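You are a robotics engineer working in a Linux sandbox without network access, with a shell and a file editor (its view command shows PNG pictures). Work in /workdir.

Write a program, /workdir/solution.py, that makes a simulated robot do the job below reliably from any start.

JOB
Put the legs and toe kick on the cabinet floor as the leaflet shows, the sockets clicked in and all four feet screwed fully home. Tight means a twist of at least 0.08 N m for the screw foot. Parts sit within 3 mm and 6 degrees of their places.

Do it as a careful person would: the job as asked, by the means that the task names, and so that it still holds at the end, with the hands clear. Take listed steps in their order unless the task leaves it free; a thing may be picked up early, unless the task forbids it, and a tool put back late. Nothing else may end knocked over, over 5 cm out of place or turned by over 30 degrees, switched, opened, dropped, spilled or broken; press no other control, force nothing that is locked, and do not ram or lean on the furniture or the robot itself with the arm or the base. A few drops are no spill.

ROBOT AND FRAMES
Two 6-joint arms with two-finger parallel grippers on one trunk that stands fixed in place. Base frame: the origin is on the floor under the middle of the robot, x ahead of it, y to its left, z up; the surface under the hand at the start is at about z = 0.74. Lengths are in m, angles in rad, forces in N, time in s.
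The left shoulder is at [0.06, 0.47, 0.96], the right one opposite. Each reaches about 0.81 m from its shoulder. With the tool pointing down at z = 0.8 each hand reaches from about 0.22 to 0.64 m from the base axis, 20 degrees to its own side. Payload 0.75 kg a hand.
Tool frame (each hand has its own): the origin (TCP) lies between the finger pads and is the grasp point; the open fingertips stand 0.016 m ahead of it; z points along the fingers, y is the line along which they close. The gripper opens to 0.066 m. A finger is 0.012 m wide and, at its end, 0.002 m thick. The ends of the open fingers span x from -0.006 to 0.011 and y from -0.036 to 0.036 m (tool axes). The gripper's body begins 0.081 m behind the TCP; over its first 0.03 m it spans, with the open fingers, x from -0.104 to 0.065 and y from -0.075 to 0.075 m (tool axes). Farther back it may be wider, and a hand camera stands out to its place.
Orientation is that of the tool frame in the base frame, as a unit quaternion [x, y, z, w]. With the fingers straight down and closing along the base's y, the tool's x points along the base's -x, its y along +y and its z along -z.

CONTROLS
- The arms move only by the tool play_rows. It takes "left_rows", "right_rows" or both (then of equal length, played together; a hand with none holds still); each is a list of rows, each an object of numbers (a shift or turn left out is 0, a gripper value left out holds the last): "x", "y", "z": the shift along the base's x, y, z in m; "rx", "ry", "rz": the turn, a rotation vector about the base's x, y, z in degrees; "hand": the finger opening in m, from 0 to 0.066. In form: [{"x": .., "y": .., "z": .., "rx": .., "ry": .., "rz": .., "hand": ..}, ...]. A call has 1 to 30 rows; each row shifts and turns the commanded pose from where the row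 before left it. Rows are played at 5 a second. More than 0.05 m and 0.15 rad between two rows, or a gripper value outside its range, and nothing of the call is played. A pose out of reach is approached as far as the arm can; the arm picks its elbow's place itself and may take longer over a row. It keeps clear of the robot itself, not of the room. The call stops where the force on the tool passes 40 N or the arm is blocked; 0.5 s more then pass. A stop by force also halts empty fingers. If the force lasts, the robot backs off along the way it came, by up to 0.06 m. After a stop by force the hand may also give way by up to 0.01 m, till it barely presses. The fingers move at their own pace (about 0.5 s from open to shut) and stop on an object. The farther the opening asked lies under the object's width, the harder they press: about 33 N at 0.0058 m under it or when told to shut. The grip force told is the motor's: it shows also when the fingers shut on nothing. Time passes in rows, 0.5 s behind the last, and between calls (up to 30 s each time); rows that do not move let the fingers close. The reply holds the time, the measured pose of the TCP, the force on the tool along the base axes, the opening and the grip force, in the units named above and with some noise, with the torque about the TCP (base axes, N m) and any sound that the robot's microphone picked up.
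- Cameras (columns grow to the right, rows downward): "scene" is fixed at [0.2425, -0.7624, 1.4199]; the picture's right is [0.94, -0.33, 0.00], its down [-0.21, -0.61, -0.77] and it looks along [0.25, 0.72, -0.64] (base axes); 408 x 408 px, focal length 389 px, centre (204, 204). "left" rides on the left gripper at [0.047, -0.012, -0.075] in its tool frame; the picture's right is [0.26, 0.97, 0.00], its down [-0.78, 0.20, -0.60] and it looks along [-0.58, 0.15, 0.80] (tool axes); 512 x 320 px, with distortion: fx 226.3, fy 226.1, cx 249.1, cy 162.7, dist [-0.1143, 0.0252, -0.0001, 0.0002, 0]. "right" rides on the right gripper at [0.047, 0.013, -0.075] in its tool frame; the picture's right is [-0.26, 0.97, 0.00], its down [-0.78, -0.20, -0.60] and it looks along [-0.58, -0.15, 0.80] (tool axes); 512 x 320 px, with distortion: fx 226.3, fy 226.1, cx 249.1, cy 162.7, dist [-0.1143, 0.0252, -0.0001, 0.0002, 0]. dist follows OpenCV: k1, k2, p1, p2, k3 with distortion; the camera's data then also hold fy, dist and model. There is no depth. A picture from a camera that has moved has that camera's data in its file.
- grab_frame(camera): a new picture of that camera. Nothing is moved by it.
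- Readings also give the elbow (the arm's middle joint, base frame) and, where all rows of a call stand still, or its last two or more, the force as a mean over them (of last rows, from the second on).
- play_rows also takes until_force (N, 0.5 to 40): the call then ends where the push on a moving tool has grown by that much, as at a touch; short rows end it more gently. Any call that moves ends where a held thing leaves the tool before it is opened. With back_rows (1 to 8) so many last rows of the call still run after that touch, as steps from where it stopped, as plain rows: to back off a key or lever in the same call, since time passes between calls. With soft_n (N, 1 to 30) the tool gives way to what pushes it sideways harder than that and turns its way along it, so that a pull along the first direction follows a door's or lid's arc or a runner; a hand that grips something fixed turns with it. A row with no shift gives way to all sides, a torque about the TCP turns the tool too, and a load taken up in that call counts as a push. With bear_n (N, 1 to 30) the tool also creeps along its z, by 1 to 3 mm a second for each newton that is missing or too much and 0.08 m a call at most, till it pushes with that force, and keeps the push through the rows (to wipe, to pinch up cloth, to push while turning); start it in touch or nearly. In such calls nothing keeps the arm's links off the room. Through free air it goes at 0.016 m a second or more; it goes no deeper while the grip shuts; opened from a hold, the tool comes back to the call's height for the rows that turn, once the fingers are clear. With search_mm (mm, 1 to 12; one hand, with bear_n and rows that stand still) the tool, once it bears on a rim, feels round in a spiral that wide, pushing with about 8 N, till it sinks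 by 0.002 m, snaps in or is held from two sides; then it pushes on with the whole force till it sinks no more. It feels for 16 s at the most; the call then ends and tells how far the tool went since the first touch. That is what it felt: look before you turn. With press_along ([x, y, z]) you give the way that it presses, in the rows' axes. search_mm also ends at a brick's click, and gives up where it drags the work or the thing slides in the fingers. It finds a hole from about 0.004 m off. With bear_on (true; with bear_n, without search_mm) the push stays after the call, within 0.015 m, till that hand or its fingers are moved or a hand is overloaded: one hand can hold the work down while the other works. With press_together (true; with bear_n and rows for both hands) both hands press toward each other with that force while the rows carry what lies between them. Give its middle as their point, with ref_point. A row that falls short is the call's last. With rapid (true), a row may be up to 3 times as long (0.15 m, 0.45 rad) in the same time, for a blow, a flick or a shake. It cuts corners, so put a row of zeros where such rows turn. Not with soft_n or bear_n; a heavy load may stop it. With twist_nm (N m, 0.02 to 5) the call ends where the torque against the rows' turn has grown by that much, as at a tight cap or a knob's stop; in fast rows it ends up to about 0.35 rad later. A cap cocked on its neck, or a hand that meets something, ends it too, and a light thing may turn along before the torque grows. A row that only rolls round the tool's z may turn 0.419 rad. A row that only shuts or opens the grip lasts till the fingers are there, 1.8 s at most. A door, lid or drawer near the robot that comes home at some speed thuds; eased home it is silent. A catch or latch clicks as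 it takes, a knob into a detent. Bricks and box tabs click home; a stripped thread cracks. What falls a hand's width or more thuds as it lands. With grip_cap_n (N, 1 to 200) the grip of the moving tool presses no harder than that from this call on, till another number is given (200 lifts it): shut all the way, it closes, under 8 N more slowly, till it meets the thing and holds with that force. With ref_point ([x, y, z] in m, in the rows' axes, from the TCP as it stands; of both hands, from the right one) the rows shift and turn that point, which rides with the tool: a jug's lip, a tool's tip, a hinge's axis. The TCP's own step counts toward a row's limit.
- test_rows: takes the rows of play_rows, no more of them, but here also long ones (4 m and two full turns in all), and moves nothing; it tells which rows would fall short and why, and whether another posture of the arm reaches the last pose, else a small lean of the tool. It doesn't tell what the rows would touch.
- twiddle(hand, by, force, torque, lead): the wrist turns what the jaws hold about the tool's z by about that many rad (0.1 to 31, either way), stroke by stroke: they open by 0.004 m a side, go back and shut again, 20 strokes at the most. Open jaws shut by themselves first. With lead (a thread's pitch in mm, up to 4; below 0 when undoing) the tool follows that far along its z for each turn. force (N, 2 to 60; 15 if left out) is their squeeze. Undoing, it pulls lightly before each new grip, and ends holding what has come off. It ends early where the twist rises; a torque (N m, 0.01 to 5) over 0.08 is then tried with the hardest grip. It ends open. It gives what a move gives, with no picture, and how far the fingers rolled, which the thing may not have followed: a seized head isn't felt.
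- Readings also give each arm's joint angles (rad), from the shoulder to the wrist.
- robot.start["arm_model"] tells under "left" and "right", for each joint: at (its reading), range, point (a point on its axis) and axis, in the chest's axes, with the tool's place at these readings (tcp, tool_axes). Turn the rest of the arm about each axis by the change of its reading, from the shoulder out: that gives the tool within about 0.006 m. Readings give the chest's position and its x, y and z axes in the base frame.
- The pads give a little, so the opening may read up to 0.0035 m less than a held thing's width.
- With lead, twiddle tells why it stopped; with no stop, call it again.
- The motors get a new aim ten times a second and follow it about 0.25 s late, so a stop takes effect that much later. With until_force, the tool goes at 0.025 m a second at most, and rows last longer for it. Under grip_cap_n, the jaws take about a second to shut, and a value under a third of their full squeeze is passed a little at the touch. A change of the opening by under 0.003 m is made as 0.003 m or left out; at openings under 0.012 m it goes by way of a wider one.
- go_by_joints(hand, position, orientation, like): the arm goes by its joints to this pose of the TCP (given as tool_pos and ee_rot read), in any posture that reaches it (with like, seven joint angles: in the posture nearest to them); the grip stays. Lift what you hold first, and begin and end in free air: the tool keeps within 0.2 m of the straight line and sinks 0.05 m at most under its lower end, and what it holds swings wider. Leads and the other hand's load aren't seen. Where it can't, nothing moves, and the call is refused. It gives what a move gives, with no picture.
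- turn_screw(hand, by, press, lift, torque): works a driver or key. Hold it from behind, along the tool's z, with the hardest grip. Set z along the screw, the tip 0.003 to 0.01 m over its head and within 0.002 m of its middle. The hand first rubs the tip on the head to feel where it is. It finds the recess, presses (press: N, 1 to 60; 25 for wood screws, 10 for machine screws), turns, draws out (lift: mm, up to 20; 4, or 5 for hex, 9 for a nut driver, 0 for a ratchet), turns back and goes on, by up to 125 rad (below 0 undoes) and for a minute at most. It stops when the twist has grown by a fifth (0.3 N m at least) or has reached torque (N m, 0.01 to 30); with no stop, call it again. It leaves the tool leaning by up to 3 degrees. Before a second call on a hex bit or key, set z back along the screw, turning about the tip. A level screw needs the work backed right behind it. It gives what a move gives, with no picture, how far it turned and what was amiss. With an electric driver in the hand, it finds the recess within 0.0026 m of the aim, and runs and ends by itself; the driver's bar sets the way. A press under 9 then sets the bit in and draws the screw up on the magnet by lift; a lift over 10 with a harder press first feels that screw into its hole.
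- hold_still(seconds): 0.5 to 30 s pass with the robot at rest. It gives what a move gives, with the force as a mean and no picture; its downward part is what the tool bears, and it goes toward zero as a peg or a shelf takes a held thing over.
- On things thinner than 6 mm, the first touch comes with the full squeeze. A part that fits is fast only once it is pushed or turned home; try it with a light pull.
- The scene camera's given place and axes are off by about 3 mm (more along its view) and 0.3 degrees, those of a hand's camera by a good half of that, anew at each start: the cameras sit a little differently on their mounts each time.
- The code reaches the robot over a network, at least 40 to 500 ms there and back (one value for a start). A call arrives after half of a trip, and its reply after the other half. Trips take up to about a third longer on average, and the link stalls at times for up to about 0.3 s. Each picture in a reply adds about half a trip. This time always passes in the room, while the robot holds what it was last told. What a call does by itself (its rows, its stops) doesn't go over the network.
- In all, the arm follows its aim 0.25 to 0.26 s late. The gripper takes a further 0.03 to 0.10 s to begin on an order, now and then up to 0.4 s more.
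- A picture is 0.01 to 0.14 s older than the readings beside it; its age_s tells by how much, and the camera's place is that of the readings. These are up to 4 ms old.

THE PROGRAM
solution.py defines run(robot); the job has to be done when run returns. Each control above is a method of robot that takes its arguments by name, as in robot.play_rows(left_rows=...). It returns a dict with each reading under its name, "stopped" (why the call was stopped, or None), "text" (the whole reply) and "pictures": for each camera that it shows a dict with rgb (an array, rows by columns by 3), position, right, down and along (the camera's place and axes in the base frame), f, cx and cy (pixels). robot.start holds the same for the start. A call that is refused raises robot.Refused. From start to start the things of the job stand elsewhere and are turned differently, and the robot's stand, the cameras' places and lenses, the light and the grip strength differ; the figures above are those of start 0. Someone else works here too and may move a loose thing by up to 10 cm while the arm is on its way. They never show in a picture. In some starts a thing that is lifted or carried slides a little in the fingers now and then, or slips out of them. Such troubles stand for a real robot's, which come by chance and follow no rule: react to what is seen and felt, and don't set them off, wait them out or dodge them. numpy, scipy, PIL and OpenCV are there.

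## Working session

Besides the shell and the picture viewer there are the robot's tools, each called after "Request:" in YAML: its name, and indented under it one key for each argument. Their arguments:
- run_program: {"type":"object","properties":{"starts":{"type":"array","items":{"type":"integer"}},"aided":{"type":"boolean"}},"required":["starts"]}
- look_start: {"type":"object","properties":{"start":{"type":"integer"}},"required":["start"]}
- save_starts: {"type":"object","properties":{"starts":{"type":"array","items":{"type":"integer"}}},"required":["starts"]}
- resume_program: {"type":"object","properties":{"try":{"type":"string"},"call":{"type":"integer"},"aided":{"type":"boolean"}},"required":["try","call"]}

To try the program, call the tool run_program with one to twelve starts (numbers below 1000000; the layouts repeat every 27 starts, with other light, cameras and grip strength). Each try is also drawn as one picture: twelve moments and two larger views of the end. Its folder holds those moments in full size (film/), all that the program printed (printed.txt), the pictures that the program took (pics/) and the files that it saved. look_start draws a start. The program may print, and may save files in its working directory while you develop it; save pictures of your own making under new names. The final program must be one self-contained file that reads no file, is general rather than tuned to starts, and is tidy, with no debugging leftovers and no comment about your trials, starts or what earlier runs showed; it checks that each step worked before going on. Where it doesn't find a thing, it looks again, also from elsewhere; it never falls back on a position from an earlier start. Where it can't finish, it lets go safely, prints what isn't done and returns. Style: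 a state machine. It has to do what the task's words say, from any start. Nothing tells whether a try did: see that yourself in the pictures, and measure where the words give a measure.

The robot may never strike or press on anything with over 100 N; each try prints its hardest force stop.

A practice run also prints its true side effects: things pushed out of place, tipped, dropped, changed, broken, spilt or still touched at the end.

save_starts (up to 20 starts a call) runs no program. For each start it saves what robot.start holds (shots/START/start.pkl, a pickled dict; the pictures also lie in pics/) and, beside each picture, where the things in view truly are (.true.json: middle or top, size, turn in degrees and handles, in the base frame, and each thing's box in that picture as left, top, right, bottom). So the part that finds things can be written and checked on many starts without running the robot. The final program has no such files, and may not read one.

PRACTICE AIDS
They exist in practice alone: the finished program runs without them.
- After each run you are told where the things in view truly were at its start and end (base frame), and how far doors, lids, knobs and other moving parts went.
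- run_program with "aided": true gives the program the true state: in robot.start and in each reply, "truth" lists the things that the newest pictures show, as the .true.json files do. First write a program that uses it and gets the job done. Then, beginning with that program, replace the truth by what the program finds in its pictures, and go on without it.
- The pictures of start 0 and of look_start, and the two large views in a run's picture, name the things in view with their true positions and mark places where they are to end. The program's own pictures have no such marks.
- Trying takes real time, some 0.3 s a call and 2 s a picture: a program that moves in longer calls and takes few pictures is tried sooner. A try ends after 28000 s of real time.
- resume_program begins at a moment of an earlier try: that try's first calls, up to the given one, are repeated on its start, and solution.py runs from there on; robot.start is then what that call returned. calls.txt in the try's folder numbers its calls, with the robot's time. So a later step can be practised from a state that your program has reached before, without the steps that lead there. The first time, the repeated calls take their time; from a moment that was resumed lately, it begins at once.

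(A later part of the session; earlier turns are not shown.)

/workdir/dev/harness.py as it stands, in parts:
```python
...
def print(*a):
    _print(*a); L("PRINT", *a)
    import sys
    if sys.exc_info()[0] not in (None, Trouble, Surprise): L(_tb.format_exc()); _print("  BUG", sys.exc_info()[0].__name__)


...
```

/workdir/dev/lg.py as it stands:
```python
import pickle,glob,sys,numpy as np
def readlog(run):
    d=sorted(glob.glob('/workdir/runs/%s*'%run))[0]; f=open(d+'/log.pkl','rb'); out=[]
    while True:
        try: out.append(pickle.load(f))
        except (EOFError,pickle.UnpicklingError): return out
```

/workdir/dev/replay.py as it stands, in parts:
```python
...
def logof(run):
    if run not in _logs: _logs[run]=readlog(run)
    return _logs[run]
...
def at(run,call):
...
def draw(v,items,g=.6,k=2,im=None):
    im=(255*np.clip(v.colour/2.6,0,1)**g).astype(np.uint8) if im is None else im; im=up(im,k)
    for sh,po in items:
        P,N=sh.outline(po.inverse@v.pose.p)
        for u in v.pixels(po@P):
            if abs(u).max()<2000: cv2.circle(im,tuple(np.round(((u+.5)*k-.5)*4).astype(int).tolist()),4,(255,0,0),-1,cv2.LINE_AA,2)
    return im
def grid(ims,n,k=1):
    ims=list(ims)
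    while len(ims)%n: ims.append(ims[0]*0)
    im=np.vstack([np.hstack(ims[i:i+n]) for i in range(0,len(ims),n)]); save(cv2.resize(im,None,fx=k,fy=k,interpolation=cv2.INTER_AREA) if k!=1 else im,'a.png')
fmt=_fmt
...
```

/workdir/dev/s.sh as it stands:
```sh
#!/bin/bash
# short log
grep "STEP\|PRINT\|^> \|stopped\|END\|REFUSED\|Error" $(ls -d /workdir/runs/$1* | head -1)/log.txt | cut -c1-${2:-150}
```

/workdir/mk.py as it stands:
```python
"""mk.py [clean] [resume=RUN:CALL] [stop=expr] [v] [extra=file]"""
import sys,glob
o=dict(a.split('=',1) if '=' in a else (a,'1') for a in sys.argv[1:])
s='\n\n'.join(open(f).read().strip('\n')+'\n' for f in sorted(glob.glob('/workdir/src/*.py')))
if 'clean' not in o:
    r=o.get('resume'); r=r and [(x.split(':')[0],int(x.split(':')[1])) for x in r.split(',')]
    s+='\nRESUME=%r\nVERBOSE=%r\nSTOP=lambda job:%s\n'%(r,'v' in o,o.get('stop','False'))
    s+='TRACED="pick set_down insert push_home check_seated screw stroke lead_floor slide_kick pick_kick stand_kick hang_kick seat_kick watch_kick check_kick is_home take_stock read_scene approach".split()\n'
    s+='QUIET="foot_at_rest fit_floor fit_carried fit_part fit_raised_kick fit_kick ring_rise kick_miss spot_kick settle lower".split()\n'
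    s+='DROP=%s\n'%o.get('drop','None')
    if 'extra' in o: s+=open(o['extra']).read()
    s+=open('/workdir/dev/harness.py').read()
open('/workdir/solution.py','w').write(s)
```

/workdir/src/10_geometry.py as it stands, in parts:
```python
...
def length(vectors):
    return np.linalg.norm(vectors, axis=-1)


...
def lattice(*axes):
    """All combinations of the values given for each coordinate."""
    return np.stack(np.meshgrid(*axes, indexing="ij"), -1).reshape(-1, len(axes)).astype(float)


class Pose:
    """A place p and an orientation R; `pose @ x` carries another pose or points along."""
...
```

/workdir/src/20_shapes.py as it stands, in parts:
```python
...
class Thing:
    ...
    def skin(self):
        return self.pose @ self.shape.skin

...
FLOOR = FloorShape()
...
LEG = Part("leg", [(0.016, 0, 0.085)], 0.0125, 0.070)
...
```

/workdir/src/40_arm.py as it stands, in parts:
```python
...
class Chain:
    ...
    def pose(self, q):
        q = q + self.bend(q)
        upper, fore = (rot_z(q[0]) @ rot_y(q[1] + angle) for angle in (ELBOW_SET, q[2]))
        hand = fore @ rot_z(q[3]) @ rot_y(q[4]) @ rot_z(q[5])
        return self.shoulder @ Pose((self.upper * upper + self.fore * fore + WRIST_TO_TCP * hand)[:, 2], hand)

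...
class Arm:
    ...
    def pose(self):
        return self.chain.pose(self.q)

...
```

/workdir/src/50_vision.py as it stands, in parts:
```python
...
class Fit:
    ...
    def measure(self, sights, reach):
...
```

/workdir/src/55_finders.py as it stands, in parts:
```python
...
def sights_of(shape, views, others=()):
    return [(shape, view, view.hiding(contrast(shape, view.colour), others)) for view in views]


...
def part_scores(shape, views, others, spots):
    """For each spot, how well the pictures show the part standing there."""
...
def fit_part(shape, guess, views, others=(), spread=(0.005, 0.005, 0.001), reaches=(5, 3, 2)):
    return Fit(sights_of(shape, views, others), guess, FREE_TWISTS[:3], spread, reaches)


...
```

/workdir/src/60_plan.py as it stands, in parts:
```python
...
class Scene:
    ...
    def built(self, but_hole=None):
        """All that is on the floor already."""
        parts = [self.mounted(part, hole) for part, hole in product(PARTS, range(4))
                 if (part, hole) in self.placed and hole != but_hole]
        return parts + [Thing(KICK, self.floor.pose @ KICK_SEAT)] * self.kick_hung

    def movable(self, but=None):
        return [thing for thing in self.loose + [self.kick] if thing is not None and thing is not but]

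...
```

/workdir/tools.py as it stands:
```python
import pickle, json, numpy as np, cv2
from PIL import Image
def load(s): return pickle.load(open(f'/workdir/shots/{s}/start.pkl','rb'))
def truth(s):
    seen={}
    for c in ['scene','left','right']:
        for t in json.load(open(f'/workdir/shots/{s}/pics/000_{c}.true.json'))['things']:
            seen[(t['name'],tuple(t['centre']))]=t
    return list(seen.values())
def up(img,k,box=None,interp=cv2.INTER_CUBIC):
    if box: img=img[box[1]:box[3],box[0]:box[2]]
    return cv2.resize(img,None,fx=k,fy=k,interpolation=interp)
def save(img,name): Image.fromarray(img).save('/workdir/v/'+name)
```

```bash
cd /workdir && cat src/55_finders.py; sed -n 1,248p src/50_vision.py
```

```text
def likeness(shape, colour):
    """How much each pixel looks like that shape's material, from 0 to 1."""
    green = colour[..., 1] + 0.01
    red, blue = colour[..., 0] / green, colour[..., 2] / green
    if shape is KICK:
        return ramp(red, 1.16, 1.24) * ramp(-blue, -0.95, -0.89) * ramp(-green, -1.5, -1.3)
    if shape is FOOT:
        grey = ramp(0.25 * red + 0.75 * blue, 1.02, 1.055) * ramp(-red, -1.3, -1.2)
        return grey * ramp(green, 0.42, 0.52) * ramp(-green, -1.75, -1.5)
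    return ramp(-green, -0.68, -0.52)


def contrast(shape, colour):
    """An image that falls where the shape's outline is crossed outward."""
    if shape in (BOARD, FOOT_ENDS):
        return colour * [1, 1, 1.5]
    if shape is RINGS:
        return colour @ [-2.16, 0, 3]
    if shape in (FOOT, FOOT_HEAD, FOOT_RIBS):
        return 4 * (colour @ [-0.25, -0.45, 1]) / np.sqrt(np.maximum(colour[..., 1], 0.3))
    return -colour.mean(-1)


def sights_of(shape, views, others=()):
    return [(shape, view, view.hiding(contrast(shape, view.colour), others)) for view in views]


def close_sights(part, view, others=()):
    """From close by, the rim of a foot's flat end shows too; it tells how the foot leans."""
    return [sights_of(shape, [view], others)[0] for shape in ((FOOT_RIBS, FOOT_ENDS) if part is FOOT else [part])]


def part_scores(shape, views, others, spots):
    """For each spot, how well the pictures show the part standing there."""
    inside = np.vstack([piece.middle + circle(8) * (piece.radius - 0.003) + z * UP for piece in shape.pieces
                        if piece.radius > 0.015 for z in np.array([-1, 1]) * (piece.half - 0.002)])
    widest = max(shape.pieces, key=lambda piece: piece.radius)
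    levels = widest.middle + np.linspace(-0.8, 0.8, 3)[:, None] * widest.half * UP
    images = [view.hiding(likeness(shape, view.colour), others) for view in views]
    middle = seen_at(views, images, spots + widest.middle)
    likely, scores, weights = spots[middle > 0.4], [], []
    for view, image in zip(views, images):
        aside = unit(np.cross(UP, likely - view.pose.p))[:, None] * (widest.radius + 0.005)
        outside = np.concatenate([levels + aside, levels - aside], 1)
        within, beyond = (sample(image, view.pixels(likely[:, None] + probes)).T for probes in (inside, outside))
        scores.append(mean_seen(within, len(inside) * 0.6) ** 2 - 0.7 * mean_seen(beyond, 2))
        weights.append(1 / length(likely - view.pose.p) ** 2)
    result = np.zeros(len(spots))
    weights = np.where(np.isnan(scores), 0, weights)
    result[middle > 0.4] = np.nansum(weights * scores, 0) / (weights.sum(0) + 1)
    return result


def fit_part(shape, guess, views, others=(), spread=(0.005, 0.005, 0.001), reaches=(5, 3, 2)):
    return Fit(sights_of(shape, views, others), guess, FREE_TWISTS[:3], spread, reaches)


def spot_parts(shape, views, others, spots, count, least=0.45, least_share=0.38):
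    """Up to count parts of one kind that stand at any of these spots."""
    scores, found = part_scores(shape, views, others, spots), []
    while len(found) < count and scores.max() > least:
        best = spots[scores.argmax()]
        fit = fit_part(shape, Pose(best), views, others)
        if fit.share > least_share:
            found.append(Thing(shape, fit.pose))
        scores[length(spots - best) < 0.035] = 0
    return found


def foot_at_rest(standing, spot, view, others):
    """The pose of a foot at a spot, seen from close by: the standing one, or on its side, or upside down."""
    sights, twists, best = close_sights(FOOT, view, others), FREE_TWISTS[[0, 1, 2, 5]], (0.7, None)
    for rest in FOOT.rests:
        for turn in TURNS[::3] if on_its_side(rest) else [0]:
            pose = upright(*spot, turn) @ rest
            pose = Fit(sights[:1], pose, twists, (0.006, 0.006, 0.001, 0.4), (10, 6, 4, 2, 2)).pose
            pose = Fit(sights, pose, twists, (0.002, 0.002, 0.001, 0.2), (4, 3, 2)).pose
            shares = sum(Fit([sight], pose, twists[:3], [0.0005] * 3, (3, 2)).share for sight in sights)
            face = sample(view.colour[..., 1], view.pixels(pose @ FOOT_ENDS.face(pose.inverse @ view.pose.p)))
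            score = shares - 4 * np.nanstd(face) / np.nanmean(face) + 0.2 * stands(pose)
            best = max(best, (score, standing if stands(pose) else pose), key=lambda option: option[0])
    return best[1]


def kick_sights(views, others=()):
    return sights_of(BOARD, views, others) + sights_of(RINGS, views, others)


def fit_kick(guesses, views, others=()):
    """The toe kick as it rests on the table; only a fallen one may be at any lean."""
    sights, twists = kick_sights(views, others), LEVEL_TWISTS if stands(guesses[0]) else FREE_TWISTS
    return best_fit(Fit(sights, guess, twists, twists @ np.repeat([0.01, 0.05], 3), reaches)
                    for guess, reaches in product(guesses, WIDE_AND_NARROW))


def fit_raised_kick(guesses, views):
    """The toe kick over the floor, in the hand or on the legs."""
    sights, spread = kick_sights(views), (0.004, 0.004, 0.004, 0.03, 0.03, 0.02)
    return best_fit(Fit(sights, guess, FREE_TWISTS, spread, (8, 5, 3, 2, 2)) for guess in guesses)


def ring_rise(mouth, views):
    """How far above its place a white ring of the toe kick is seen on its black leg; NaN if it is not there."""
    rises, depth, scores, weights = np.arange(-0.006, KICK_RISE, 0.0005), RING_HIGH - RING_LOW, [], []
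    probes = (0.0215, -0.003), (0.0215, 0.003), (0.0195, depth), (0.016, depth + 0.003)
    for view in views:
        image, toward = view.hiding(ramp(view.colour[..., 2], 0.5, 1.6)), unit((view.pose.p - mouth) * [1, 1, 0])
        facing = np.array([rot_z(angle) @ toward for angle in np.linspace(-0.8, 0.8, 9)])[:, None]
        under, low, top, above = (sample(image, view.pixels(mouth + radius * facing + (z + rises[:, None]) * UP))
                                  for radius, z in probes)
        scores.append(np.nan_to_num(mean_seen(np.maximum(low - under, 0) + np.maximum(top - above, 0), 5)) / 2)
        weights.append(scores[-1].max() ** 2 / length(view.pose.p - mouth) ** 2 + 1e-9)
    score = np.average(scores, 0, weights)
    return np.average(rises, weights=np.maximum(score - 0.8 * score.max(), 0)) if score.max() > 0.1 else np.nan


def spot_hung_kick(seat, views):
    """The pose of the toe kick if it is on the legs, all the way down or not."""
    first, second = (ring_rise(mouth, views) for mouth in seat @ RING_MOUTHS)
    if np.isnan(first + second):
        return None
    slant = (first - second) / length(RING_MOUTHS[1] - RING_MOUTHS[0])
    fit = fit_raised_kick([seat @ Pose((first + second) / 2 * UP, rot_y(slant))], views)
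    return fit.pose if fit.share > 0.5 else None


def kick_miss(seat, pose):
    """How far the toe kick is seen from its seat; its lean counts too, and its height is the least sure."""
    middle = RING_MOUTHS.mean(0)
    return max(length((pose @ middle - seat @ middle) * [1, 1, 0.5]), 0.04 * pose.lean)


def spot_board(views, images, roll):
    """Rough pose of a long brown board that rests on the table, rolled by this angle from upright."""
    def strip(y, weight, surround, local):
        beyond = (abs(local - [0, y, 0]) - BOARD.pieces[0].half)[:, :2].max(1)
        return np.select([beyond < 0, beyond < 0.016], [weight, surround]) / (beyond < 0).sum()

    rest, layers = Pose(0.006 * abs(np.sin(roll)) * UP, rot_x(roll)), []
    for height, *weights in ((0.02, 1, 0), (0.076, 1, -0.2), (0.1, -0.5, 0)):
        _, y, z = rest @ (height * UP)
        layers.append((from_above(views, images, z) ** 2, partial(strip, y, *weights)))
    return best_match(layers) @ rest


def spot_kick(views, others=()):
    """The pose of the toe kick: standing, leaning on its rings or on its face, or somewhere between.

    The board looks the same four ways round; the rings tell which of them it is.
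    """
    images, best = [view.hiding(likeness(KICK, view.colour), others) for view in views], (0.85, None)
    rings, middle = sights_of(RINGS, views, others), BOARD.pieces[0].middle
    for roll in np.radians([0, -41, 90, -65, 20]):
        board = spot_board(views, images, roll)
        for R in (np.eye(3), rot_x(np.pi), rot_y(np.pi), rot_z(np.pi)):
            guess = board @ Pose(middle - R @ middle, R)
            if guess.lean > 2:
                continue
            if roll:   # a fallen one may also lie with an edge on something
                guess = fit_kick([guess, over(guess, 0.012)], views, others).pose
            fit = fit_kick([guess], views, others)
            if fit.share > 0.55 and fit.count > 150:
                score = fit.share + Fit(rings, fit.pose, FREE_TWISTS[:3], [0.002] * 3, (5, 3, 2)).share
                best = max(best, (score, fit.pose), key=lambda option: option[0])
        if best[0] > 1.2:
            break
    return best[1]


def fit_carried(view, carried):
    """Where a part sits between the pads, in the tool frame; it may have slid or turned there."""
    x, y, z = view.tool.R.T
    sights = close_sights(carried.shape, view)
    axis, best = carried.pose.R[:, 2], None
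    centred = Pose(carried.pose.p * [1, 0, 1], matrix_of(np.cross(axis, axis * [1, 0, 1])) @ carried.pose.R)
    for slide, turn in product((0, 0.006, 0.012, -0.006), (0, 0.15, -0.15, 0.3, -0.3)):
        guess = view.tool @ Pose([0, 0, slide], rot_y(turn)) @ centred
        twists = np.array([[*along, 0, 0, 0] for along in (x, y, z)]
                          + [[*np.cross(about, guess.p - view.tool.p), *about] for about in (x, y)])
        guess = Fit(sights[:1], guess, twists[:3], (0.003, 0.001, 0.002), (10, 6, 4)).pose
        fit = Fit(sights, guess, twists, (0.002, 0.001, 0.002, 0.01, 0.03), (6, 4, 2, 2))
        if best is None or fit.share > best.share + 0.06:
            best = fit
        if best.share > 0.75 and turn < 0:
            break
    return view.tool.inverse @ best.pose if best.share > 0.35 else None


# ---------------------------------------------------------------- seeing

MAT_SPOTS = lattice(np.arange(0.27, 0.75, 0.012), np.arange(-0.56, 0.56, 0.012), [TABLE])
CELL = 0.004
PLAN_XS, PLAN_YS = np.arange(0.1, 0.8, CELL), np.arange(-0.62, 0.62, CELL)
FREE_TWISTS = np.eye(6)
LEVEL_TWISTS = FREE_TWISTS[[0, 1, 5]]
# Pixels within which edges are sought, round by round; a wide search may catch on a neighbour's edge.
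WIDE_AND_NARROW = ((12, 8, 5, 3, 2, 2), (4, 3, 2, 2, 2))


def ramp(value, low, high):
    return np.clip((value - low) / (high - low), 0, 1)


def sample(image, pixels):
    """Values of an image between its pixels; NaN outside of it."""
    where = np.clip(pixels, -9, 9999).astype(np.float32).reshape(-1, 1, 2)
    parts = [cv2.remap(image, where[i:i + 30000], None, cv2.INTER_LINEAR, borderValue=(np.nan,) * 4)
             for i in range(0, len(where), 30000)]
    return np.concatenate(parts or [np.zeros(0)]).reshape(pixels.shape[:-1] + image.shape[2:])


class View:
    """A hand camera's picture, its colours taken relative to those of the table's mat."""

    def __init__(self, arm, picture):
        self.arm = arm
        self.q = arm.ideal.solve(camera_pose(picture) @ arm.mount.inverse)
        self.focal = np.array([picture["f"], picture["fy"]])
        self.centre = np.array([picture["cx"], picture["cy"]]) - 0.5
        self.distortion = picture["dist"][:2]
        self.colour = cv2.GaussianBlur(picture["rgb"].astype(np.float32), (0, 0), 0.7)
        self.update()
        self.fingers = np.zeros(self.colour.shape[:2], np.uint8)
        for piece in fingers(arm.opening):
            self.paint(self.fingers, self.tool @ piece.skin)
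        self.colour /= self.mat_colour()

    def update(self):
        self.tool = self.arm.chain.pose(self.q)
        self.pose = self.tool @ self.arm.camera_on(self.arm.chain)

    def mat_colour(self):
        """The mat is the least red of the bright things on the table; its hue is steady for a camera."""
        spots = sample(self.hiding(self.colour), self.pixels(MAT_SPOTS)) + 0.01
        spots = spots[~np.isnan(spots[:, 0])]
        if self.arm.mat is None:
            spots = spots[spots[:, 1] > 0.35 * np.percentile(spots[:, 1], 85)]
            redness = spots[:, 0] / spots[:, 1]
            self.arm.mat = np.median(spots[redness < np.percentile(redness, 8) + 0.05], 0)
        spots = spots / self.arm.mat
        spots = spots[(abs(spots / spots[:, 1:2] - 1).max(1) < 0.04) & (spots[:, 1] > 0.6)]
        return self.arm.mat * (np.median(spots, 0) if len(spots) > 15 else 1)

    def bent(self, flat):
        square = (flat ** 2).sum(-1, keepdims=True)
        return flat * (1 + self.distortion[0] * square + self.distortion[1] * square ** 2) * self.focal + self.centre

    def flat(self, points):
        local = self.pose.inverse @ points
        return local[..., :2] / np.maximum(local[..., 2:], 1e-3)

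    def pixels(self, points):
        return self.bent(self.flat(points))

    def paint(self, mask, points):
        """Fill in the convex hull of some points."""
        points = points[(points - self.pose.p) @ self.pose.R[:, 2] > 0.004]
        if len(points) > 2:
            hull = cv2.convexHull(self.flat(points).astype(np.float32))[:, 0]
            rim = np.linspace(hull, np.roll(hull, -1, 0), 12, axis=1).reshape(-1, 2)
            cv2.fillPoly(mask, [np.clip(self.bent(rim), -5000, 5000).round().astype(np.int32)], 1)

    def cover(self, thing):
        """Count a thing in the hand as one of the fingers."""
        for piece in thing.shape.pieces:
            self.paint(self.fingers, thing.pose @ piece.skin)

    def hiding(self, image, things=()):
        """The image with NaN where the fingers or these things are."""
        mask = self.fingers.copy()
        for thing in things:
            for piece in thing.shape.pieces:
                self.paint(mask, thing.pose @ piece.skin)
        image = image.astype(np.float32)
        image[cv2.dilate(mask, np.ones((7, 7), np.uint8)) > 0] = np.nan
        return image


def find_edges(view, image, points, normals, reach):
    """Search across predicted edge points for the steepest outward fall of an image.

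    Returns the offsets in pixels, how sure each one is (0 to 1, NaN if hidden) and pixels per metre.
    """
    pixels = view.pixels(points)
    direction = (view.pixels(points + 1e-4 * normals) - pixels) / 1e-4
    offsets = np.arange(-reach - 1, reach + 1.1, 0.5)
    profile = sample(image, pixels[:, None] + offsets[:, None] * unit(direction)[:, None])
    fall, offsets = profile[:, :-2] - profile[:, 2:], offsets[1:-1]
    if fall.ndim == 3:
        fall = length(fall)
    hidden = np.isnan(fall[:, len(offsets) // 2])
    peaks = (fall[:, 1:-1] >= fall[:, :-2]) & (fall[:, 1:-1] > fall[:, 2:])
    merit = np.where(peaks, fall[:, 1:-1], 0) * np.exp(-0.5 * (offsets[1:-1] / reach) ** 2)
    rows, best = np.arange(len(points)), merit.argmax(1)
    before, peak, after = (np.nan_to_num(fall[rows, best + i]) for i in range(3))
    found = offsets[best + 1] + np.clip(0.25 * (before - after) / np.minimum(before - 2 * peak + after, -1e-9), -1, 1)
    sure = ramp(peak, 0.015, 0.06) * peaks[rows, best]
    return found, np.where(hidden, np.nan, sure), np.maximum(length(direction), 1)


class Fit:
    """Moves a thing along some twists until its outlines lie on the edges in (shape, view, image) sights.

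    pose is the result, information its inverse covariance from the pictures alone, count the
    number of outline points that were found and share their part of all that were in sight.
    """

    def __init__(self, sights, pose, twists, spread, reaches):
        self.pose, moved, prior = pose, np.zeros(len(twists)), np.diag(1 / np.square(spread))
        for reach in reaches:
            slopes, offsets, sure = self.measure(sights, reach)
            slopes, weights, step = slopes @ twists.T, sure, 0 * moved
            for width in max(reach / 4, 0.4) * np.array([3, 2, 1, 1]):
                weights = sure / (width ** 2 + (offsets - slopes @ step) ** 2)
                self.information = slopes.T @ (slopes * weights[:, None])
                step = np.linalg.solve(self.information + prior, slopes.T @ (weights * offsets) - prior @ moved)
            self.pose, moved = self.pose.nudged(step @ twists), moved + step
        self.count = sure[abs(offsets - slopes @ step) < 1].sum()
        self.share = self.count / max(len(sure), 1)

    def measure(self, sights, reach):
        found = []
        for shape, view, image in sights:
            points, normals = shape.outline(self.pose.inverse @ view.pose.p)
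            points, normals = self.pose @ points, normals @ self.pose.R.T
            blur = max(shape.ribs * view.focal[0] / length(self.pose @ (shape.height * UP) - view.pose.p), 1)
            offsets, sure, scale = find_edges(view, image, points, normals, round(reach * blur ** 0.7))
            slopes = np.c_[normals, np.cross(points - self.pose.p, normals)] * scale[:, None]
            found.append(np.c_[slopes / blur, offsets / blur, sure][~np.isnan(sure)])
        found = np.vstack(found)
        return found[:, :6], found[:, 6], found[:, 7]


def best_fit(fits):
    return max(fits, key=lambda fit: fit.count)


def mean_seen(values, least=1):
    """Mean over the first axis of the values that are not NaN; NaN if there are too few."""
    seen = (~np.isnan(values)).sum(0)
    return np.where(seen >= least, np.nansum(values, 0) / np.maximum(seen, 1), np.nan)


def seen_at(views, images, points):
    """What the images of these views show at some points, on average."""
    return mean_seen(np.array([sample(image, view.pixels(points)) for view, image in zip(views, images)]))


def woodiness(colour):
    return ramp(colour[..., 0], 1.5, 1.8) * ramp(colour[..., 0] / (colour[..., 2] + 0.01), 1.15, 1.3)


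def matness(colour):
    green = colour[..., 1:2] + 0.01
    return ramp(-abs(colour / green - 1).max(-1), -0.1, -0.05) * ramp(green[..., 0], 0.4, 0.55)


def spot_table(views):
    """A box for the table, whose edges are those of its mat."""
    xs, ys = np.arange(0.15, 0.6, 0.003), np.arange(-0.7, 0.7, 0.003)
    spots = lattice(xs, ys, [TABLE])
    mat = seen_at(views, [view.hiding(matness(view.colour)) for view in views], spots).reshape(len(xs), -1)
    rows = mean_seen(mat.T[abs(ys) < 0.5]) > 0.3
    columns = mean_seen(mat[rows]) > 0.6
    if not columns.any():
        raise Trouble("the table is not seen")
    return Box([xs[rows].min(), ys[columns].min(), 0], [1, ys[columns].max(), 2])


def from_above(views, images, z):
    """A plan of what these images show at a height over the table, on average."""
    return seen_at(views, images, lattice(PLAN_XS, PLAN_YS, [TABLE + z])).reshape(len(PLAN_XS), -1)


def best_match(layers):
    """The pose on the table where (plan, pattern) layers match best; a pattern weighs points near that pose."""
    steps, best = np.arange(-54, 55) * CELL, (-np.inf, None)
    for yaw in np.radians(np.arange(0, 360, 3)):
        local = lattice(steps, steps, [0]) @ rot_z(yaw)
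        score = sum(cv2.filter2D(np.nan_to_num(plan), -1, pattern(local).reshape(len(steps), -1).astype(np.float32),
                                 borderType=cv2.BORDER_CONSTANT) for plan, pattern in layers)
        if score.max() > best[0]:
            row, column = np.unravel_index(score.argmax(), score.shape)
            best = (score.max(), upright(PLAN_XS[row], PLAN_YS[column], yaw=yaw))
    return best[1]


def spot_floor(views):
    """Rough pose of the floor, by matching its shape to the wood that is seen."""
    def pattern(local):
        beyond, in_hole = (abs(local) - FLOOR_HALF)[:, :2].max(1), length(local[:, None] - HOLES).min(1) < HOLE_RADIUS
        return np.select([in_hole, beyond < -0.02, beyond < 0, beyond < 0.02], [-1, 0.3, 1, -1])

    wood = from_above(views, [view.hiding(woodiness(view.colour)) for view in views], FLOOR_THICKNESS)
    return best_match([(2 * wood - 1, pattern)])


def floor_sights(views, floor, built, others):
    """The floor is seen together with the sockets and legs that are built on it."""
    black = [thing for thing in built if thing.shape in (SOCKET, LEG)]
    shape = FloorShape([piece.shifted(floor.inverse @ thing.pose.p)
                        for thing in black for piece in thing.shape.pieces[-2:]])
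    others = [thing for thing in [*built, *others] if thing not in black]
    return [(shape, view, view.hiding(np.minimum(view.colour[..., 0], 3), others)) for view in views]


def fit_floor(view, guess, built=(), others=(), spread=(0.01, 0.01, 0.01, 0.03, 0.03, 0.03)):
    """The floor's pose as it appears to one camera, which also takes up that arm's errors."""
    sights = floor_sights([view], guess, built, others)
    return best_fit(Fit(sights, guess, FREE_TWISTS, spread, reaches) for reaches in WIDE_AND_NARROW)


def calibrate(arms, sightings, floor):
    """Give the arms the errors that best explain (view, floor fit) pairs; returns the floor's pose."""
    jitter = np.diag(np.repeat([0.0003, 0.0012], 3) ** 2)
    records = [(view, view.pose.inverse @ fit.pose,
                np.linalg.cholesky(np.linalg.inv(4 * np.linalg.inv(fit.information) + jitter)).T)
               for view, fit in sightings]

    def unpack(values):
        errors = values[3:].reshape(len(arms), -1) * ERROR_SPREAD
        return floor.nudged(0.01 * values[:3] @ LEVEL_TWISTS), {a: Chain(a.side, e) for a, e in zip(arms, errors)}

    def misfit(values):
        pose, chains = unpack(values)
        misses = [weight @ pose.way_to(chains[v.arm].pose(v.q) @ v.arm.camera_on(chains[v.arm]) @ seen)
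                  for v, seen, weight in records]
        return np.r_[values[3:], np.concatenate([miss / (1 + miss @ miss / 50) ** 0.25 for miss in misses])]

    start = np.concatenate([np.zeros(3)] + [arm.chain.errors / ERROR_SPREAD for arm in arms])
    floor, chains = unpack(least_squares(misfit, start, ftol=1e-4, max_nfev=8).x)
    for arm in arms:
        arm.chain = chains[arm]
    return floor
```

```bash
cd /workdir && cat > /tmp/a.py <<'E'
exec(open('/workdir/dev/replay.py').read())
run='065_start91'
print([(name,n) for name,n,k,r in logof(run)[1:] if 136<=n<=144])
job,v=at(run,139)
th=min(job.scene.loose,key=lambda t:length(t.pose.p-[.4236,-.1123,.7388]))
print(v.n,fmt(th.pose))
for t in v.truth: print(t['name'],np.round(t['centre'],3))
grid([draw(v,[]),draw(v,[(t.shape,t.pose) for t in job.scene.loose]+[(FLOOR,job.scene.floor.pose)])],1)
E
python /tmp/a.py
```

```text
[('play_rows', 136), ('grab_frame', 137), ('play_rows', 138), ('grab_frame', 139), ('go_by_joints', 140), ('play_rows', 141), ('play_rows', 142), ('go_by_joints', 143), ('play_rows', 144)]
139 <[ 423.6 -112.3  738.8] y0.0 l0.0>
cabinet floor [0.5 0.1 0.7]
cabinet leg [0.4 0.3 0.8]
cabinet leg [0.5 0.3 0.8]
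cabinet leg [ 0.6 -0.1  0.8]
cabinet leg [ 0.4 -0.1  0.8]
toe kick [0.7 0.1 0.8]
leg socket [0.4 0.5 0.8]
leg socket [0.4 0.2 0.8]
leg socket [0.6 0.4 0.8]
leg socket [ 0.4 -0.   0.8]
screw foot [ 0.4 -0.2  0.8]
screw foot [ 0.5 -0.4  0.8]
screw foot [ 0.6 -0.3  0.8]
```

View /workdir/v/a.png

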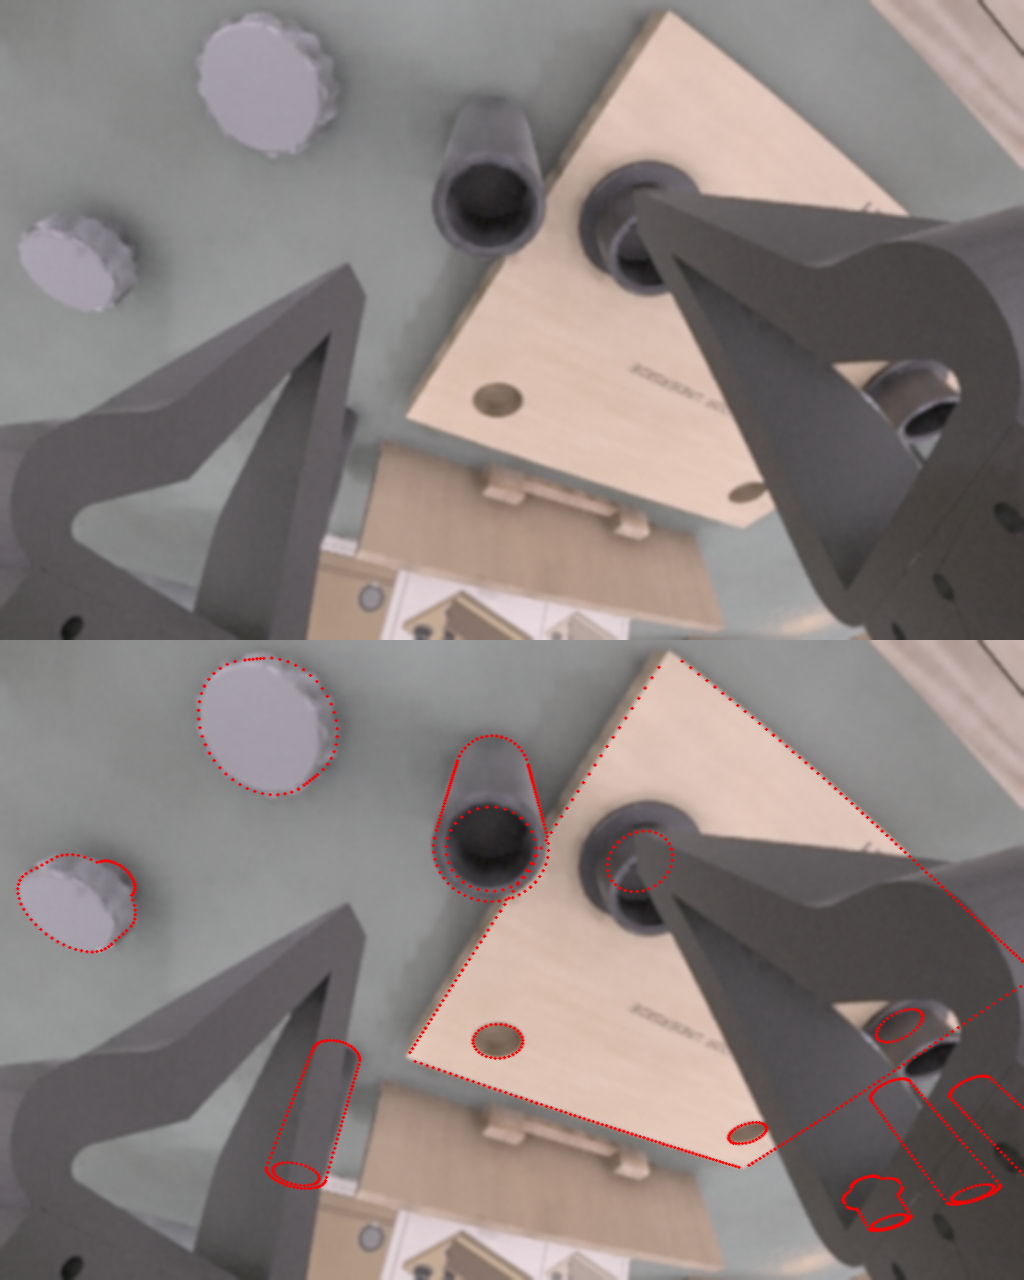

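```bash
cd /workdir && cat > /tmp/a.py <<'E'
exec(open('/workdir/dev/replay.py').read())
np.set_printoptions(precision=2)
run='065_start91'
job,v=at(run,139)
th=min(job.scene.loose,key=lambda t:length(t.pose.p-[.4236,-.1123,.7388]))
part=LEG; known=th.pose; others=job.scene.built()+job.scene.movable(but=th)
under = np.r_[(known @ part.head)[:2], th.skin[:, 2].min()]
spots = under + lattice(*[np.arange(-0.024, 0.025, 0.002)] * 2, [0])
s=part_scores(part,[v],others,spots); print(s.max(), (spots[s.argmax()]-under)*1e3)
f=fit_part(part,known,[v],others); print(f.share,f.count,(f.pose.p-known.p)*1e3)
print(v.colour[50:82:2,245,1]); print(v.colour[65,220:275:2,1])
print(v.arm.mat)
E
python /tmp/a.py; sed -n 1,253p src/20_shapes.py | grep -n -A12 "^SOCKET\|^LEG"; cat dev/near.py | head -40
```

```text
0.3680753005662714 [ 2. -4.  0.]
0.48133999509189057 65.46223933249712 [-0.14 -0.61 -1.31]
[0.51 0.53 0.56 0.59 0.61 0.61 0.61 0.58 0.58 0.58 0.56 0.55 0.56 0.59 0.54 0.43]
[0.65 0.6  0.57 0.65 0.68 0.65 0.64 0.62 0.62 0.6  0.59 0.59 0.58 0.58 0.57 0.59 0.61 0.62 0.62 0.67 0.73 0.81 0.83 0.58 0.58 0.57 0.59 0.57]
[107.75 119.83 106.74]
233:SOCKET = Part("socket", [(0.014, 0, 0.010), (0.028, 0.010, 0.015), (0.020, 0.015, 0.041)], 0.0165, 0.040)
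234:LEG = Part("leg", [(0.016, 0, 0.085)], 0.0125, 0.070)
235-FOOT = Part("foot", [(0.011, 0, 0.018), (0.0224, 0.018, 0.034)], 0, 0.033, ribs=0.0013, falls=(54, 90, 180))
236-FOOT_HEAD = Shape("head", FOOT.pieces[1:], ribs=FOOT.ribs)
237-FOOT_RIBS = Shape("ribs", [FOOT.pieces[0], Cylinder(0.023, 0.018, 0.034)], ribs=FOOT.ribs)   # as seen from close by
238-FOOT_ENDS = Ends("ends", [Cylinder(0.0105, 0, 0.018), Cylinder(0.022, 0.018, 0.034)])
239-PARTS = (SOCKET, LEG, FOOT)
240-BOARD = Board("board", [Box([-0.152, -0.006, 0], [0.152, 0.006, 0.082])])
241-RINGS = Rings("ring", [Cylinder(0.0215, RING_LOW, RING_HIGH, x, RING_OFFSET) for x in HOLES[:2, 0]], 0.043)
242-KICK = Shape("toe kick", BOARD.pieces + RINGS.pieces, 0.012)
243-RACK = Shape("rack", [Box([0, -0.16, 0], [0.09, 0.16, 0.03])])   # room left to the toe kick's rack, behind the floor
244-
245-# Where each kind of part ends up, over its hole in the floor's frame, and how deep it goes in.
246-SEAT_HEIGHT = {SOCKET: 0.008, LEG: 0.023, FOOT: 0.099}
"""dataset of near views of loose feet, with the truth"""
exec(open('/workdir/dev/incar.py').read().split("if sys.argv")[0])
def near_rows(run):
    txt=open('/workdir/runs/%s/log.txt'%run).read()
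    calls=[n for name,n,k,r in logof(run)[1:] if name=='grab_frame']
    marks=[(int(m[2]),m[1]) for m in re.finditer(r'^> (pick . foot@<\[.*?\]|\w+).*#(\d+)$',txt,re.M)]
    for (a,what),(b,_) in zip(marks,marks[1:]+[(10**6,'')]):
        if not what.startswith('pick') or 'foot' not in what: continue
        guess=np.array(what.split('[')[1][:-1].split(),float)/1000
        for c in [c for c in calls if a<c<=b][:2]:
            job,v=at(run,c)
            feet=[t for t in v.truth or [] if t['name']=='screw foot']
            if not feet: continue
            t=min(feet,key=lambda t:length(np.subtract(t['centre'],guess)[:2]))
            if length(np.subtract(t['centre'],guess)[:2])>.04 or t['centre'][2]>.8: continue
            others=job.scene.built()+[o for o in job.scene.movable() if length((o.pose.p-t['centre'])[:2])>.04]
            mask=v.fingers.copy()
            for o in others:
                for piece in o.shape.pieces: v.paint(mask,o.pose@piece.skin)
            z=job.scene.supports(guess[None])[0,2]
            yield dict(run=run,c=c,colour=v.colour.astype(np.float16),fingers=mask,tool=(v.tool.p,v.tool.R),pose=(v.pose.p,v.pose.R),focal=v.focal,centre=v.centre,distortion=v.distortion,true=np.array(t['centre']),tilt=t['tilt'],guess=guess,z=z)
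if sys.argv[1:]==['make']:
    out=[]
    for d in sorted(glob.glob('/workdir/runs/05[45789]_*'))+sorted(glob.glob('/workdir/runs/06*_*'))+sorted(glob.glob('/workdir/runs/044_*')):
        run=os.path.basename(d)
        try: out+=list(near_rows(run))
        except Exception as e: print(run,repr(e)[:100])
        _logs.clear()
    pickle.dump(out,open('/workdir/dev/near.pkl','wb')); print(len(out),sum(r['tilt']>20 for r in out))
```

```bash
cd /workdir && cat >> /tmp/a.py <<'E'
b=Pose(spots[s.argmax()])
for sp in ((0.005,0.005,0.001),):
  for re_ in ((5,3,2),(8,5,3,2),(12,8,5,3,2)):
    for g in (b,known):
        f=fit_part(part,g,[v],others,sp,re_); print(re_,round(f.share,2),round(f.count),(f.pose.p-known.p)*1e3)
f=fit_part(part,known,[v],others)
sg=sights_of(part,[v],others)
sl,off,sure=f.measure(sg,2); print(np.c_[off,sure].T)
E
python /tmp/a.py | tail -32;  sed -n 95,175p src/20_shapes.py
```

```text
0.3680753005662714 [ 2. -4.  0.]
0.48133999509189057 65.46223933249712 [-0.14 -0.61 -1.31]
[0.51 0.53 0.56 0.59 0.61 0.61 0.61 0.58 0.58 0.58 0.56 0.55 0.56 0.59 0.54 0.43]
[0.65 0.6  0.57 0.65 0.68 0.65 0.64 0.62 0.62 0.6  0.59 0.59 0.58 0.58 0.57 0.59 0.61 0.62 0.62 0.67 0.73 0.81 0.83 0.58 0.58 0.57 0.59 0.57]
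[107.75 119.83 106.74]
(5, 3, 2) 0.28 38 [-0.02 -3.43  1.31]
(5, 3, 2) 0.48 65 [-0.14 -0.61 -1.31]
(8, 5, 3, 2) 0.48 66 [-0.12 -0.61 -1.33]
(8, 5, 3, 2) 0.48 65 [-0.17 -0.62 -1.28]
(12, 8, 5, 3, 2) 0.48 66 [-0.18 -0.62 -1.23]
(12, 8, 5, 3, 2) 0.48 66 [-0.16 -0.62 -1.31]
[[-2.29 -2.33 -3.   -0.74 -3.    0.43  0.08 -0.44 -0.72 -0.86 -0.56 -0.   -1.   -3.   -2.4   2.19 -2.65 -2.21 -2.4  -0.1   0.52  0.73 -0.15 -0.15  1.12 -1.    0.64  0.31  0.12 -0.14 -0.03
  -0.14 -0.03  0.07  0.06  0.08 -0.01 -3.    0.34  0.13  0.21  0.13  0.23  0.27  0.45  0.57  0.65  0.39 -3.   -2.24 -2.17 -2.43 -2.21 -2.09 -2.13 -2.31 -3.   -2.65 -2.35 -2.69 -3.   -2.42
  -2.45 -3.   -2.3  -2.29 -3.   -2.39 -2.88 -3.   -2.27 -2.61 -2.4   2.21 -2.51 -3.   -2.28 -2.71 -3.   -2.33 -2.37 -3.   -2.63 -2.26 -2.69 -2.99 -2.26 -2.58 -2.99 -2.23 -2.43 -2.2  -2.19
  -2.82 -2.   -3.   -0.43 -0.5  -0.13 -0.36 -0.54 -0.15 -0.01 -0.01 -0.45 -0.05 -0.09 -0.05 -0.16  0.04 -0.45 -0.27 -0.54 -0.25 -0.53  1.86  1.53 -0.02  0.46 -0.07  0.21 -0.2   0.79  0.83
   0.87  0.42  0.05  1.26 -0.39 -0.38 -0.49 -0.49 -0.37 -0.51 -0.03 -0.26]
 [ 0.    0.    0.    0.    0.    0.59  1.    1.    1.    1.    1.    0.77  0.    0.    0.    0.15  0.    0.    0.    0.75  0.21  0.03  0.54  0.    1.    0.    1.    1.    1.    1.    1.
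   1.    1.    1.    1.    1.    1.    0.    1.    1.    1.    1.    1.    1.    1.    1.    1.    1.    0.    0.57  0.67  0.    0.7   0.9   1.    0.    0.    0.    0.    0.    0.    0.
   0.    0.    0.    0.    0.    0.    0.    0.    0.    0.    0.    0.6   0.    0.    0.    0.    0.    0.    0.    0.    0.    0.    0.    0.    0.    0.    0.    0.54  0.    0.56  0.71
   0.    0.67  0.    0.63  0.9   1.    1.    1.    1.    1.    1.    1.    1.    1.    1.    1.    1.    1.    1.    1.    1.    1.    1.    1.    1.    1.    1.    1.    1.    1.    1.
   1.    1.    1.    1.    1.    1.    1.    1.    1.    1.    1.    1.  ]]
    def covers(self, eye, points):
        return np.any([piece.crossed(eye, points - eye) for piece in self.pieces], 0)

    def outline(self, eye):
        """The silhouette as seen from the eye: points and outward normals."""
        points, tangents, outward = map(np.vstack, zip(*[piece.edges(eye) for piece in self.pieces]))
        normals = across(eye, points, tangents, outward)
        free = ~self.covers(eye, points + 0.0007 * normals)
        return points[free], normals[free]


HOLES = np.array([[-0.11, -0.05, 0], [0.11, -0.05, 0], [-0.11, 0.08, 0], [0.11, 0.08, 0]])
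FLOOR_HALF = np.array([0.152, 0.12, 0.0])
FLOOR_THICKNESS = 0.018
HOLE_RADIUS = 0.0146


class FloorShape(Shape):
    """The floor, told by the edges of its top face and of the black pieces on it; its FRONT edge lies toward -y."""

    def __init__(self, black=()):
        super().__init__("cabinet floor", [Box(-FLOOR_HALF, FLOOR_HALF + FLOOR_THICKNESS * UP)])
        self.black = black and Shape("fittings", black)
        points, outward = [], []
        for sign in (-1, 1):
            for side, out in ((lattice(np.arange(-0.146, 0.147, 0.004), [sign * FLOOR_HALF[1]], [0]), [0, sign, 0]),
                              (lattice([sign * FLOOR_HALF[0]], np.arange(-0.114, 0.115, 0.004), [0]), [sign, 0, 0])):
                points.append(side)
                outward.append(0 * side + out)
        for hole in HOLES:
            points.append(hole + HOLE_RADIUS * circle(32))
            outward.append(-circle(32))
        self.rim, self.outward = np.vstack(points) + FLOOR_THICKNESS * UP, np.vstack(outward)

    def outline(self, eye):
        """Points and normals that lead from light to dark."""
        normals = across(eye, self.rim, np.cross(UP, self.outward), self.outward)
        if not self.black:
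            return self.rim, normals
        free = ~self.black.covers(eye, self.rim + 0.003 * normals) & ~self.black.covers(eye, self.rim)
        points, outward = self.black.outline(eye)
        return np.vstack([self.rim[free], points]), np.vstack([normals[free], -outward])


class Part(Shape):
    """A small round part: (radius, low, high) steps along its axis, and a bore in its top.

    falls are the tilts in degrees at which it comes to rest when it is knocked over.
    """

    def __init__(self, name, steps, bore, grip_height, ribs=0.0, falls=()):
        super().__init__(name, [Cylinder(*step) for step in steps], 2 * steps[-1][0], ribs)
        self.bore, self.grip_height, self.head = bore, grip_height, self.pieces[-1].middle
        self.rests = [Pose(-np.r_[(R @ self.head)[:2], (self.skin @ R[2]).min()], R)
                      for R in map(rot_y, np.radians([0, *falls]))]

    def outline(self, eye):
        points, normals = super().outline(eye)
        if self.bore and eye[2] > self.height:
            rim = self.bore * circle(32) + self.height * UP
            points = np.vstack([points, rim])
            normals = np.vstack([normals, across(eye, rim, np.cross(UP, circle(32)), circle(32))])
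        return points, normals


class Ends(Shape):
    """A round part, told by the rim of that flat end which faces the eye."""

    def ring(self, eye, share):
        end, z = (self.pieces[-1], self.height) if eye[2] > self.height / 2 else (self.pieces[0], 0)
        return share * end.radius * circle(32) + z * UP

    def outline(self, eye):
        return self.ring(eye, 1), across(eye, self.ring(eye, 1), np.cross(UP, circle(32)), circle(32))

    def face(self, eye):
        return np.vstack([self.ring(eye, share) for share in (0.2, 0.4, 0.6, 0.8)])


class Board(Shape):
    """The toe kick's board alone, told by all of its edges."""
```

```bash
cd /workdir && for s in 94 98 100 90 93 99; do echo "== $s"; dev/s.sh 065_start$s 190 | awk '/STEP KICK/{f=1} f' | grep -v "take_stock\|STEP RECOVER" | head -12; done; grep -n -B1 -A22 "drop" mk.py | head -60
```

```text
== 94
STEP KICK call 410 t886 cpu27
> pick_kick L <[-60.    0.   69.9] y-4.2 l40.3> <[-60.    0.   69.9] y-4.2 l40.3> #410
> stand_kick L <[490. 360. 740.] y-90.0 l0.0> #420
  PRINT forced drop
PRINT KICK: the toe kick slipped out of the left hand
STEP KICK call 455 t1021 cpu41
> pick_kick L <[-45.    0.   69.9] y-5.9 l50.2> <[-45.    0.   69.9] y-5.9 l50.2> #455
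PRINT KICK: the left arm does not reach a pose
STEP KICK call 501 t1187 cpu52
> pick_kick L <[-45.    0.   69.9] y-5.9 l50.2> <[-45.    0.   69.9] y-5.9 l50.2> #501
PRINT KICK: the left arm does not reach a pose
STEP KICK call 547 t1353 cpu63
== 98
STEP KICK call 381 t840 cpu23
> pick_kick R <[60.   0.  61.8] y-166.8 l44.0> <[60.  0. 70.] y180.0 l20.0> #381
> stand_kick R <[ 565. -300.  740.] y-75.0 l0.0> #390
  PRINT forced drop
PRINT KICK: the toe kick slipped out of the right hand
STEP KICK call 425 t973 cpu32
> pick_kick R <[ 0.   0.  61.8] y-0.0 l40.0> <[ 0.  0. 70.] y-0.0 l0.0> #425
PRINT KICK: the right arm does not reach a pose
STEP KICK call 472 t1149 cpu41
> pick_kick R <[ 0.   0.  61.8] y-0.0 l40.0> <[ 0.  0. 70.] y-0.0 l0.0> #472
PRINT KICK: the right arm does not reach a pose
STEP KICK call 518 t1323 cpu51
== 100
STEP KICK call 353 t751 cpu21
> pick_kick R <[60.   0.  69.9] y-175.8 l40.3> <[60.   0.  69.9] y-175.8 l40.3> #353
> stand_kick R <[ 340. -360.  740.] y-75.0 l0.0> #363
  PRINT forced drop
PRINT KICK: the toe kick slipped out of the right hand
STEP KICK call 395 t882 cpu32
> pick_kick R <[ 0.   0.  61.8] y180.0 l40.0> <[ 0.  0. 70.] y180.0 l0.0> #395
PRINT KICK: the right arm does not reach a pose
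STEP KICK call 443 t1061 cpu42
> pick_kick R <[ 0.   0.  61.8] y180.0 l40.0> <[ 0.  0. 70.] y180.0 l0.0> #443
PRINT KICK: the right arm does not reach a pose
STEP KICK call 490 t1238 cpu52
== 90
STEP KICK call 320 t691 cpu20
> pick_kick R <[60.   0.  69.9] y-175.8 l40.3> <[60.   0.  69.9] y-175.8 l40.3> #320
> stand_kick R <[ 490. -360.  740.] y-105.0 l0.0> #329
  PRINT forced drop
PRINT KICK: the toe kick slipped out of the right hand
STEP KICK call 363 t814 cpu31
PRINT KICK: the toe kick cannot be brought into reach
STEP KICK call 394 t910 cpu38
PRINT KICK: the toe kick cannot be brought into reach
STEP KICK call 425 t1006 cpu46
PRINT KICK: the toe kick cannot be brought into reach
STEP KICK call 456 t1101 cpu53
== 93
STEP KICK call 352 t741 cpu20
> pick_kick R <[60.   0.  69.9] y-175.8 l40.3> <[60.   0.  69.9] y-175.8 l40.3> #352
> stand_kick R <[ 595. -330.  740.] y-90.0 l0.0> #362
    PRINT forced drop
PRINT KICK: the toe kick slipped out of the right hand
STEP KICK call 398 t873 cpu33
PRINT KICK: the toe kick cannot be brought into reach
STEP KICK call 429 t968 cpu52
PRINT KICK: the toe kick cannot be brought into reach
STEP KICK call 460 t1076 cpu60
PRINT KICK: the toe kick cannot be brought into reach
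STEP KICK call 491 t1173 cpu68
== 99
STEP KICK call 333 t706 cpu21
> pick_kick L <[ 0.   0.  68.3] y176.9 l20.5> <[ 0.  0. 70.] y180.0 l10.0> #333
> stand_kick L <[550. 210. 740.] y-105.0 l0.0> #344
  PRINT forced drop
PRINT KICK: the toe kick slipped out of the left hand
STEP KICK call 379 t859 cpu33
PRINT KICK: the toe kick cannot be brought into reach
STEP KICK call 410 t956 cpu40
PRINT KICK: the toe kick cannot be brought into reach
STEP KICK call 441 t1052 cpu48
PRINT KICK: the toe kick cannot be brought into reach
STEP KICK call 472 t1148 cpu57
9-    s+='QUIET="foot_at_rest fit_floor fit_carried fit_part fit_raised_kick fit_kick ring_rise kick_miss spot_kick settle lower".split()\n'
10:    s+='DROP=%s\n'%o.get('drop','None')
11-    if 'extra' in o: s+=open(o['extra']).read()
12-    s+=open('/workdir/dev/harness.py').read()
13-open('/workdir/solution.py','w').write(s)
```

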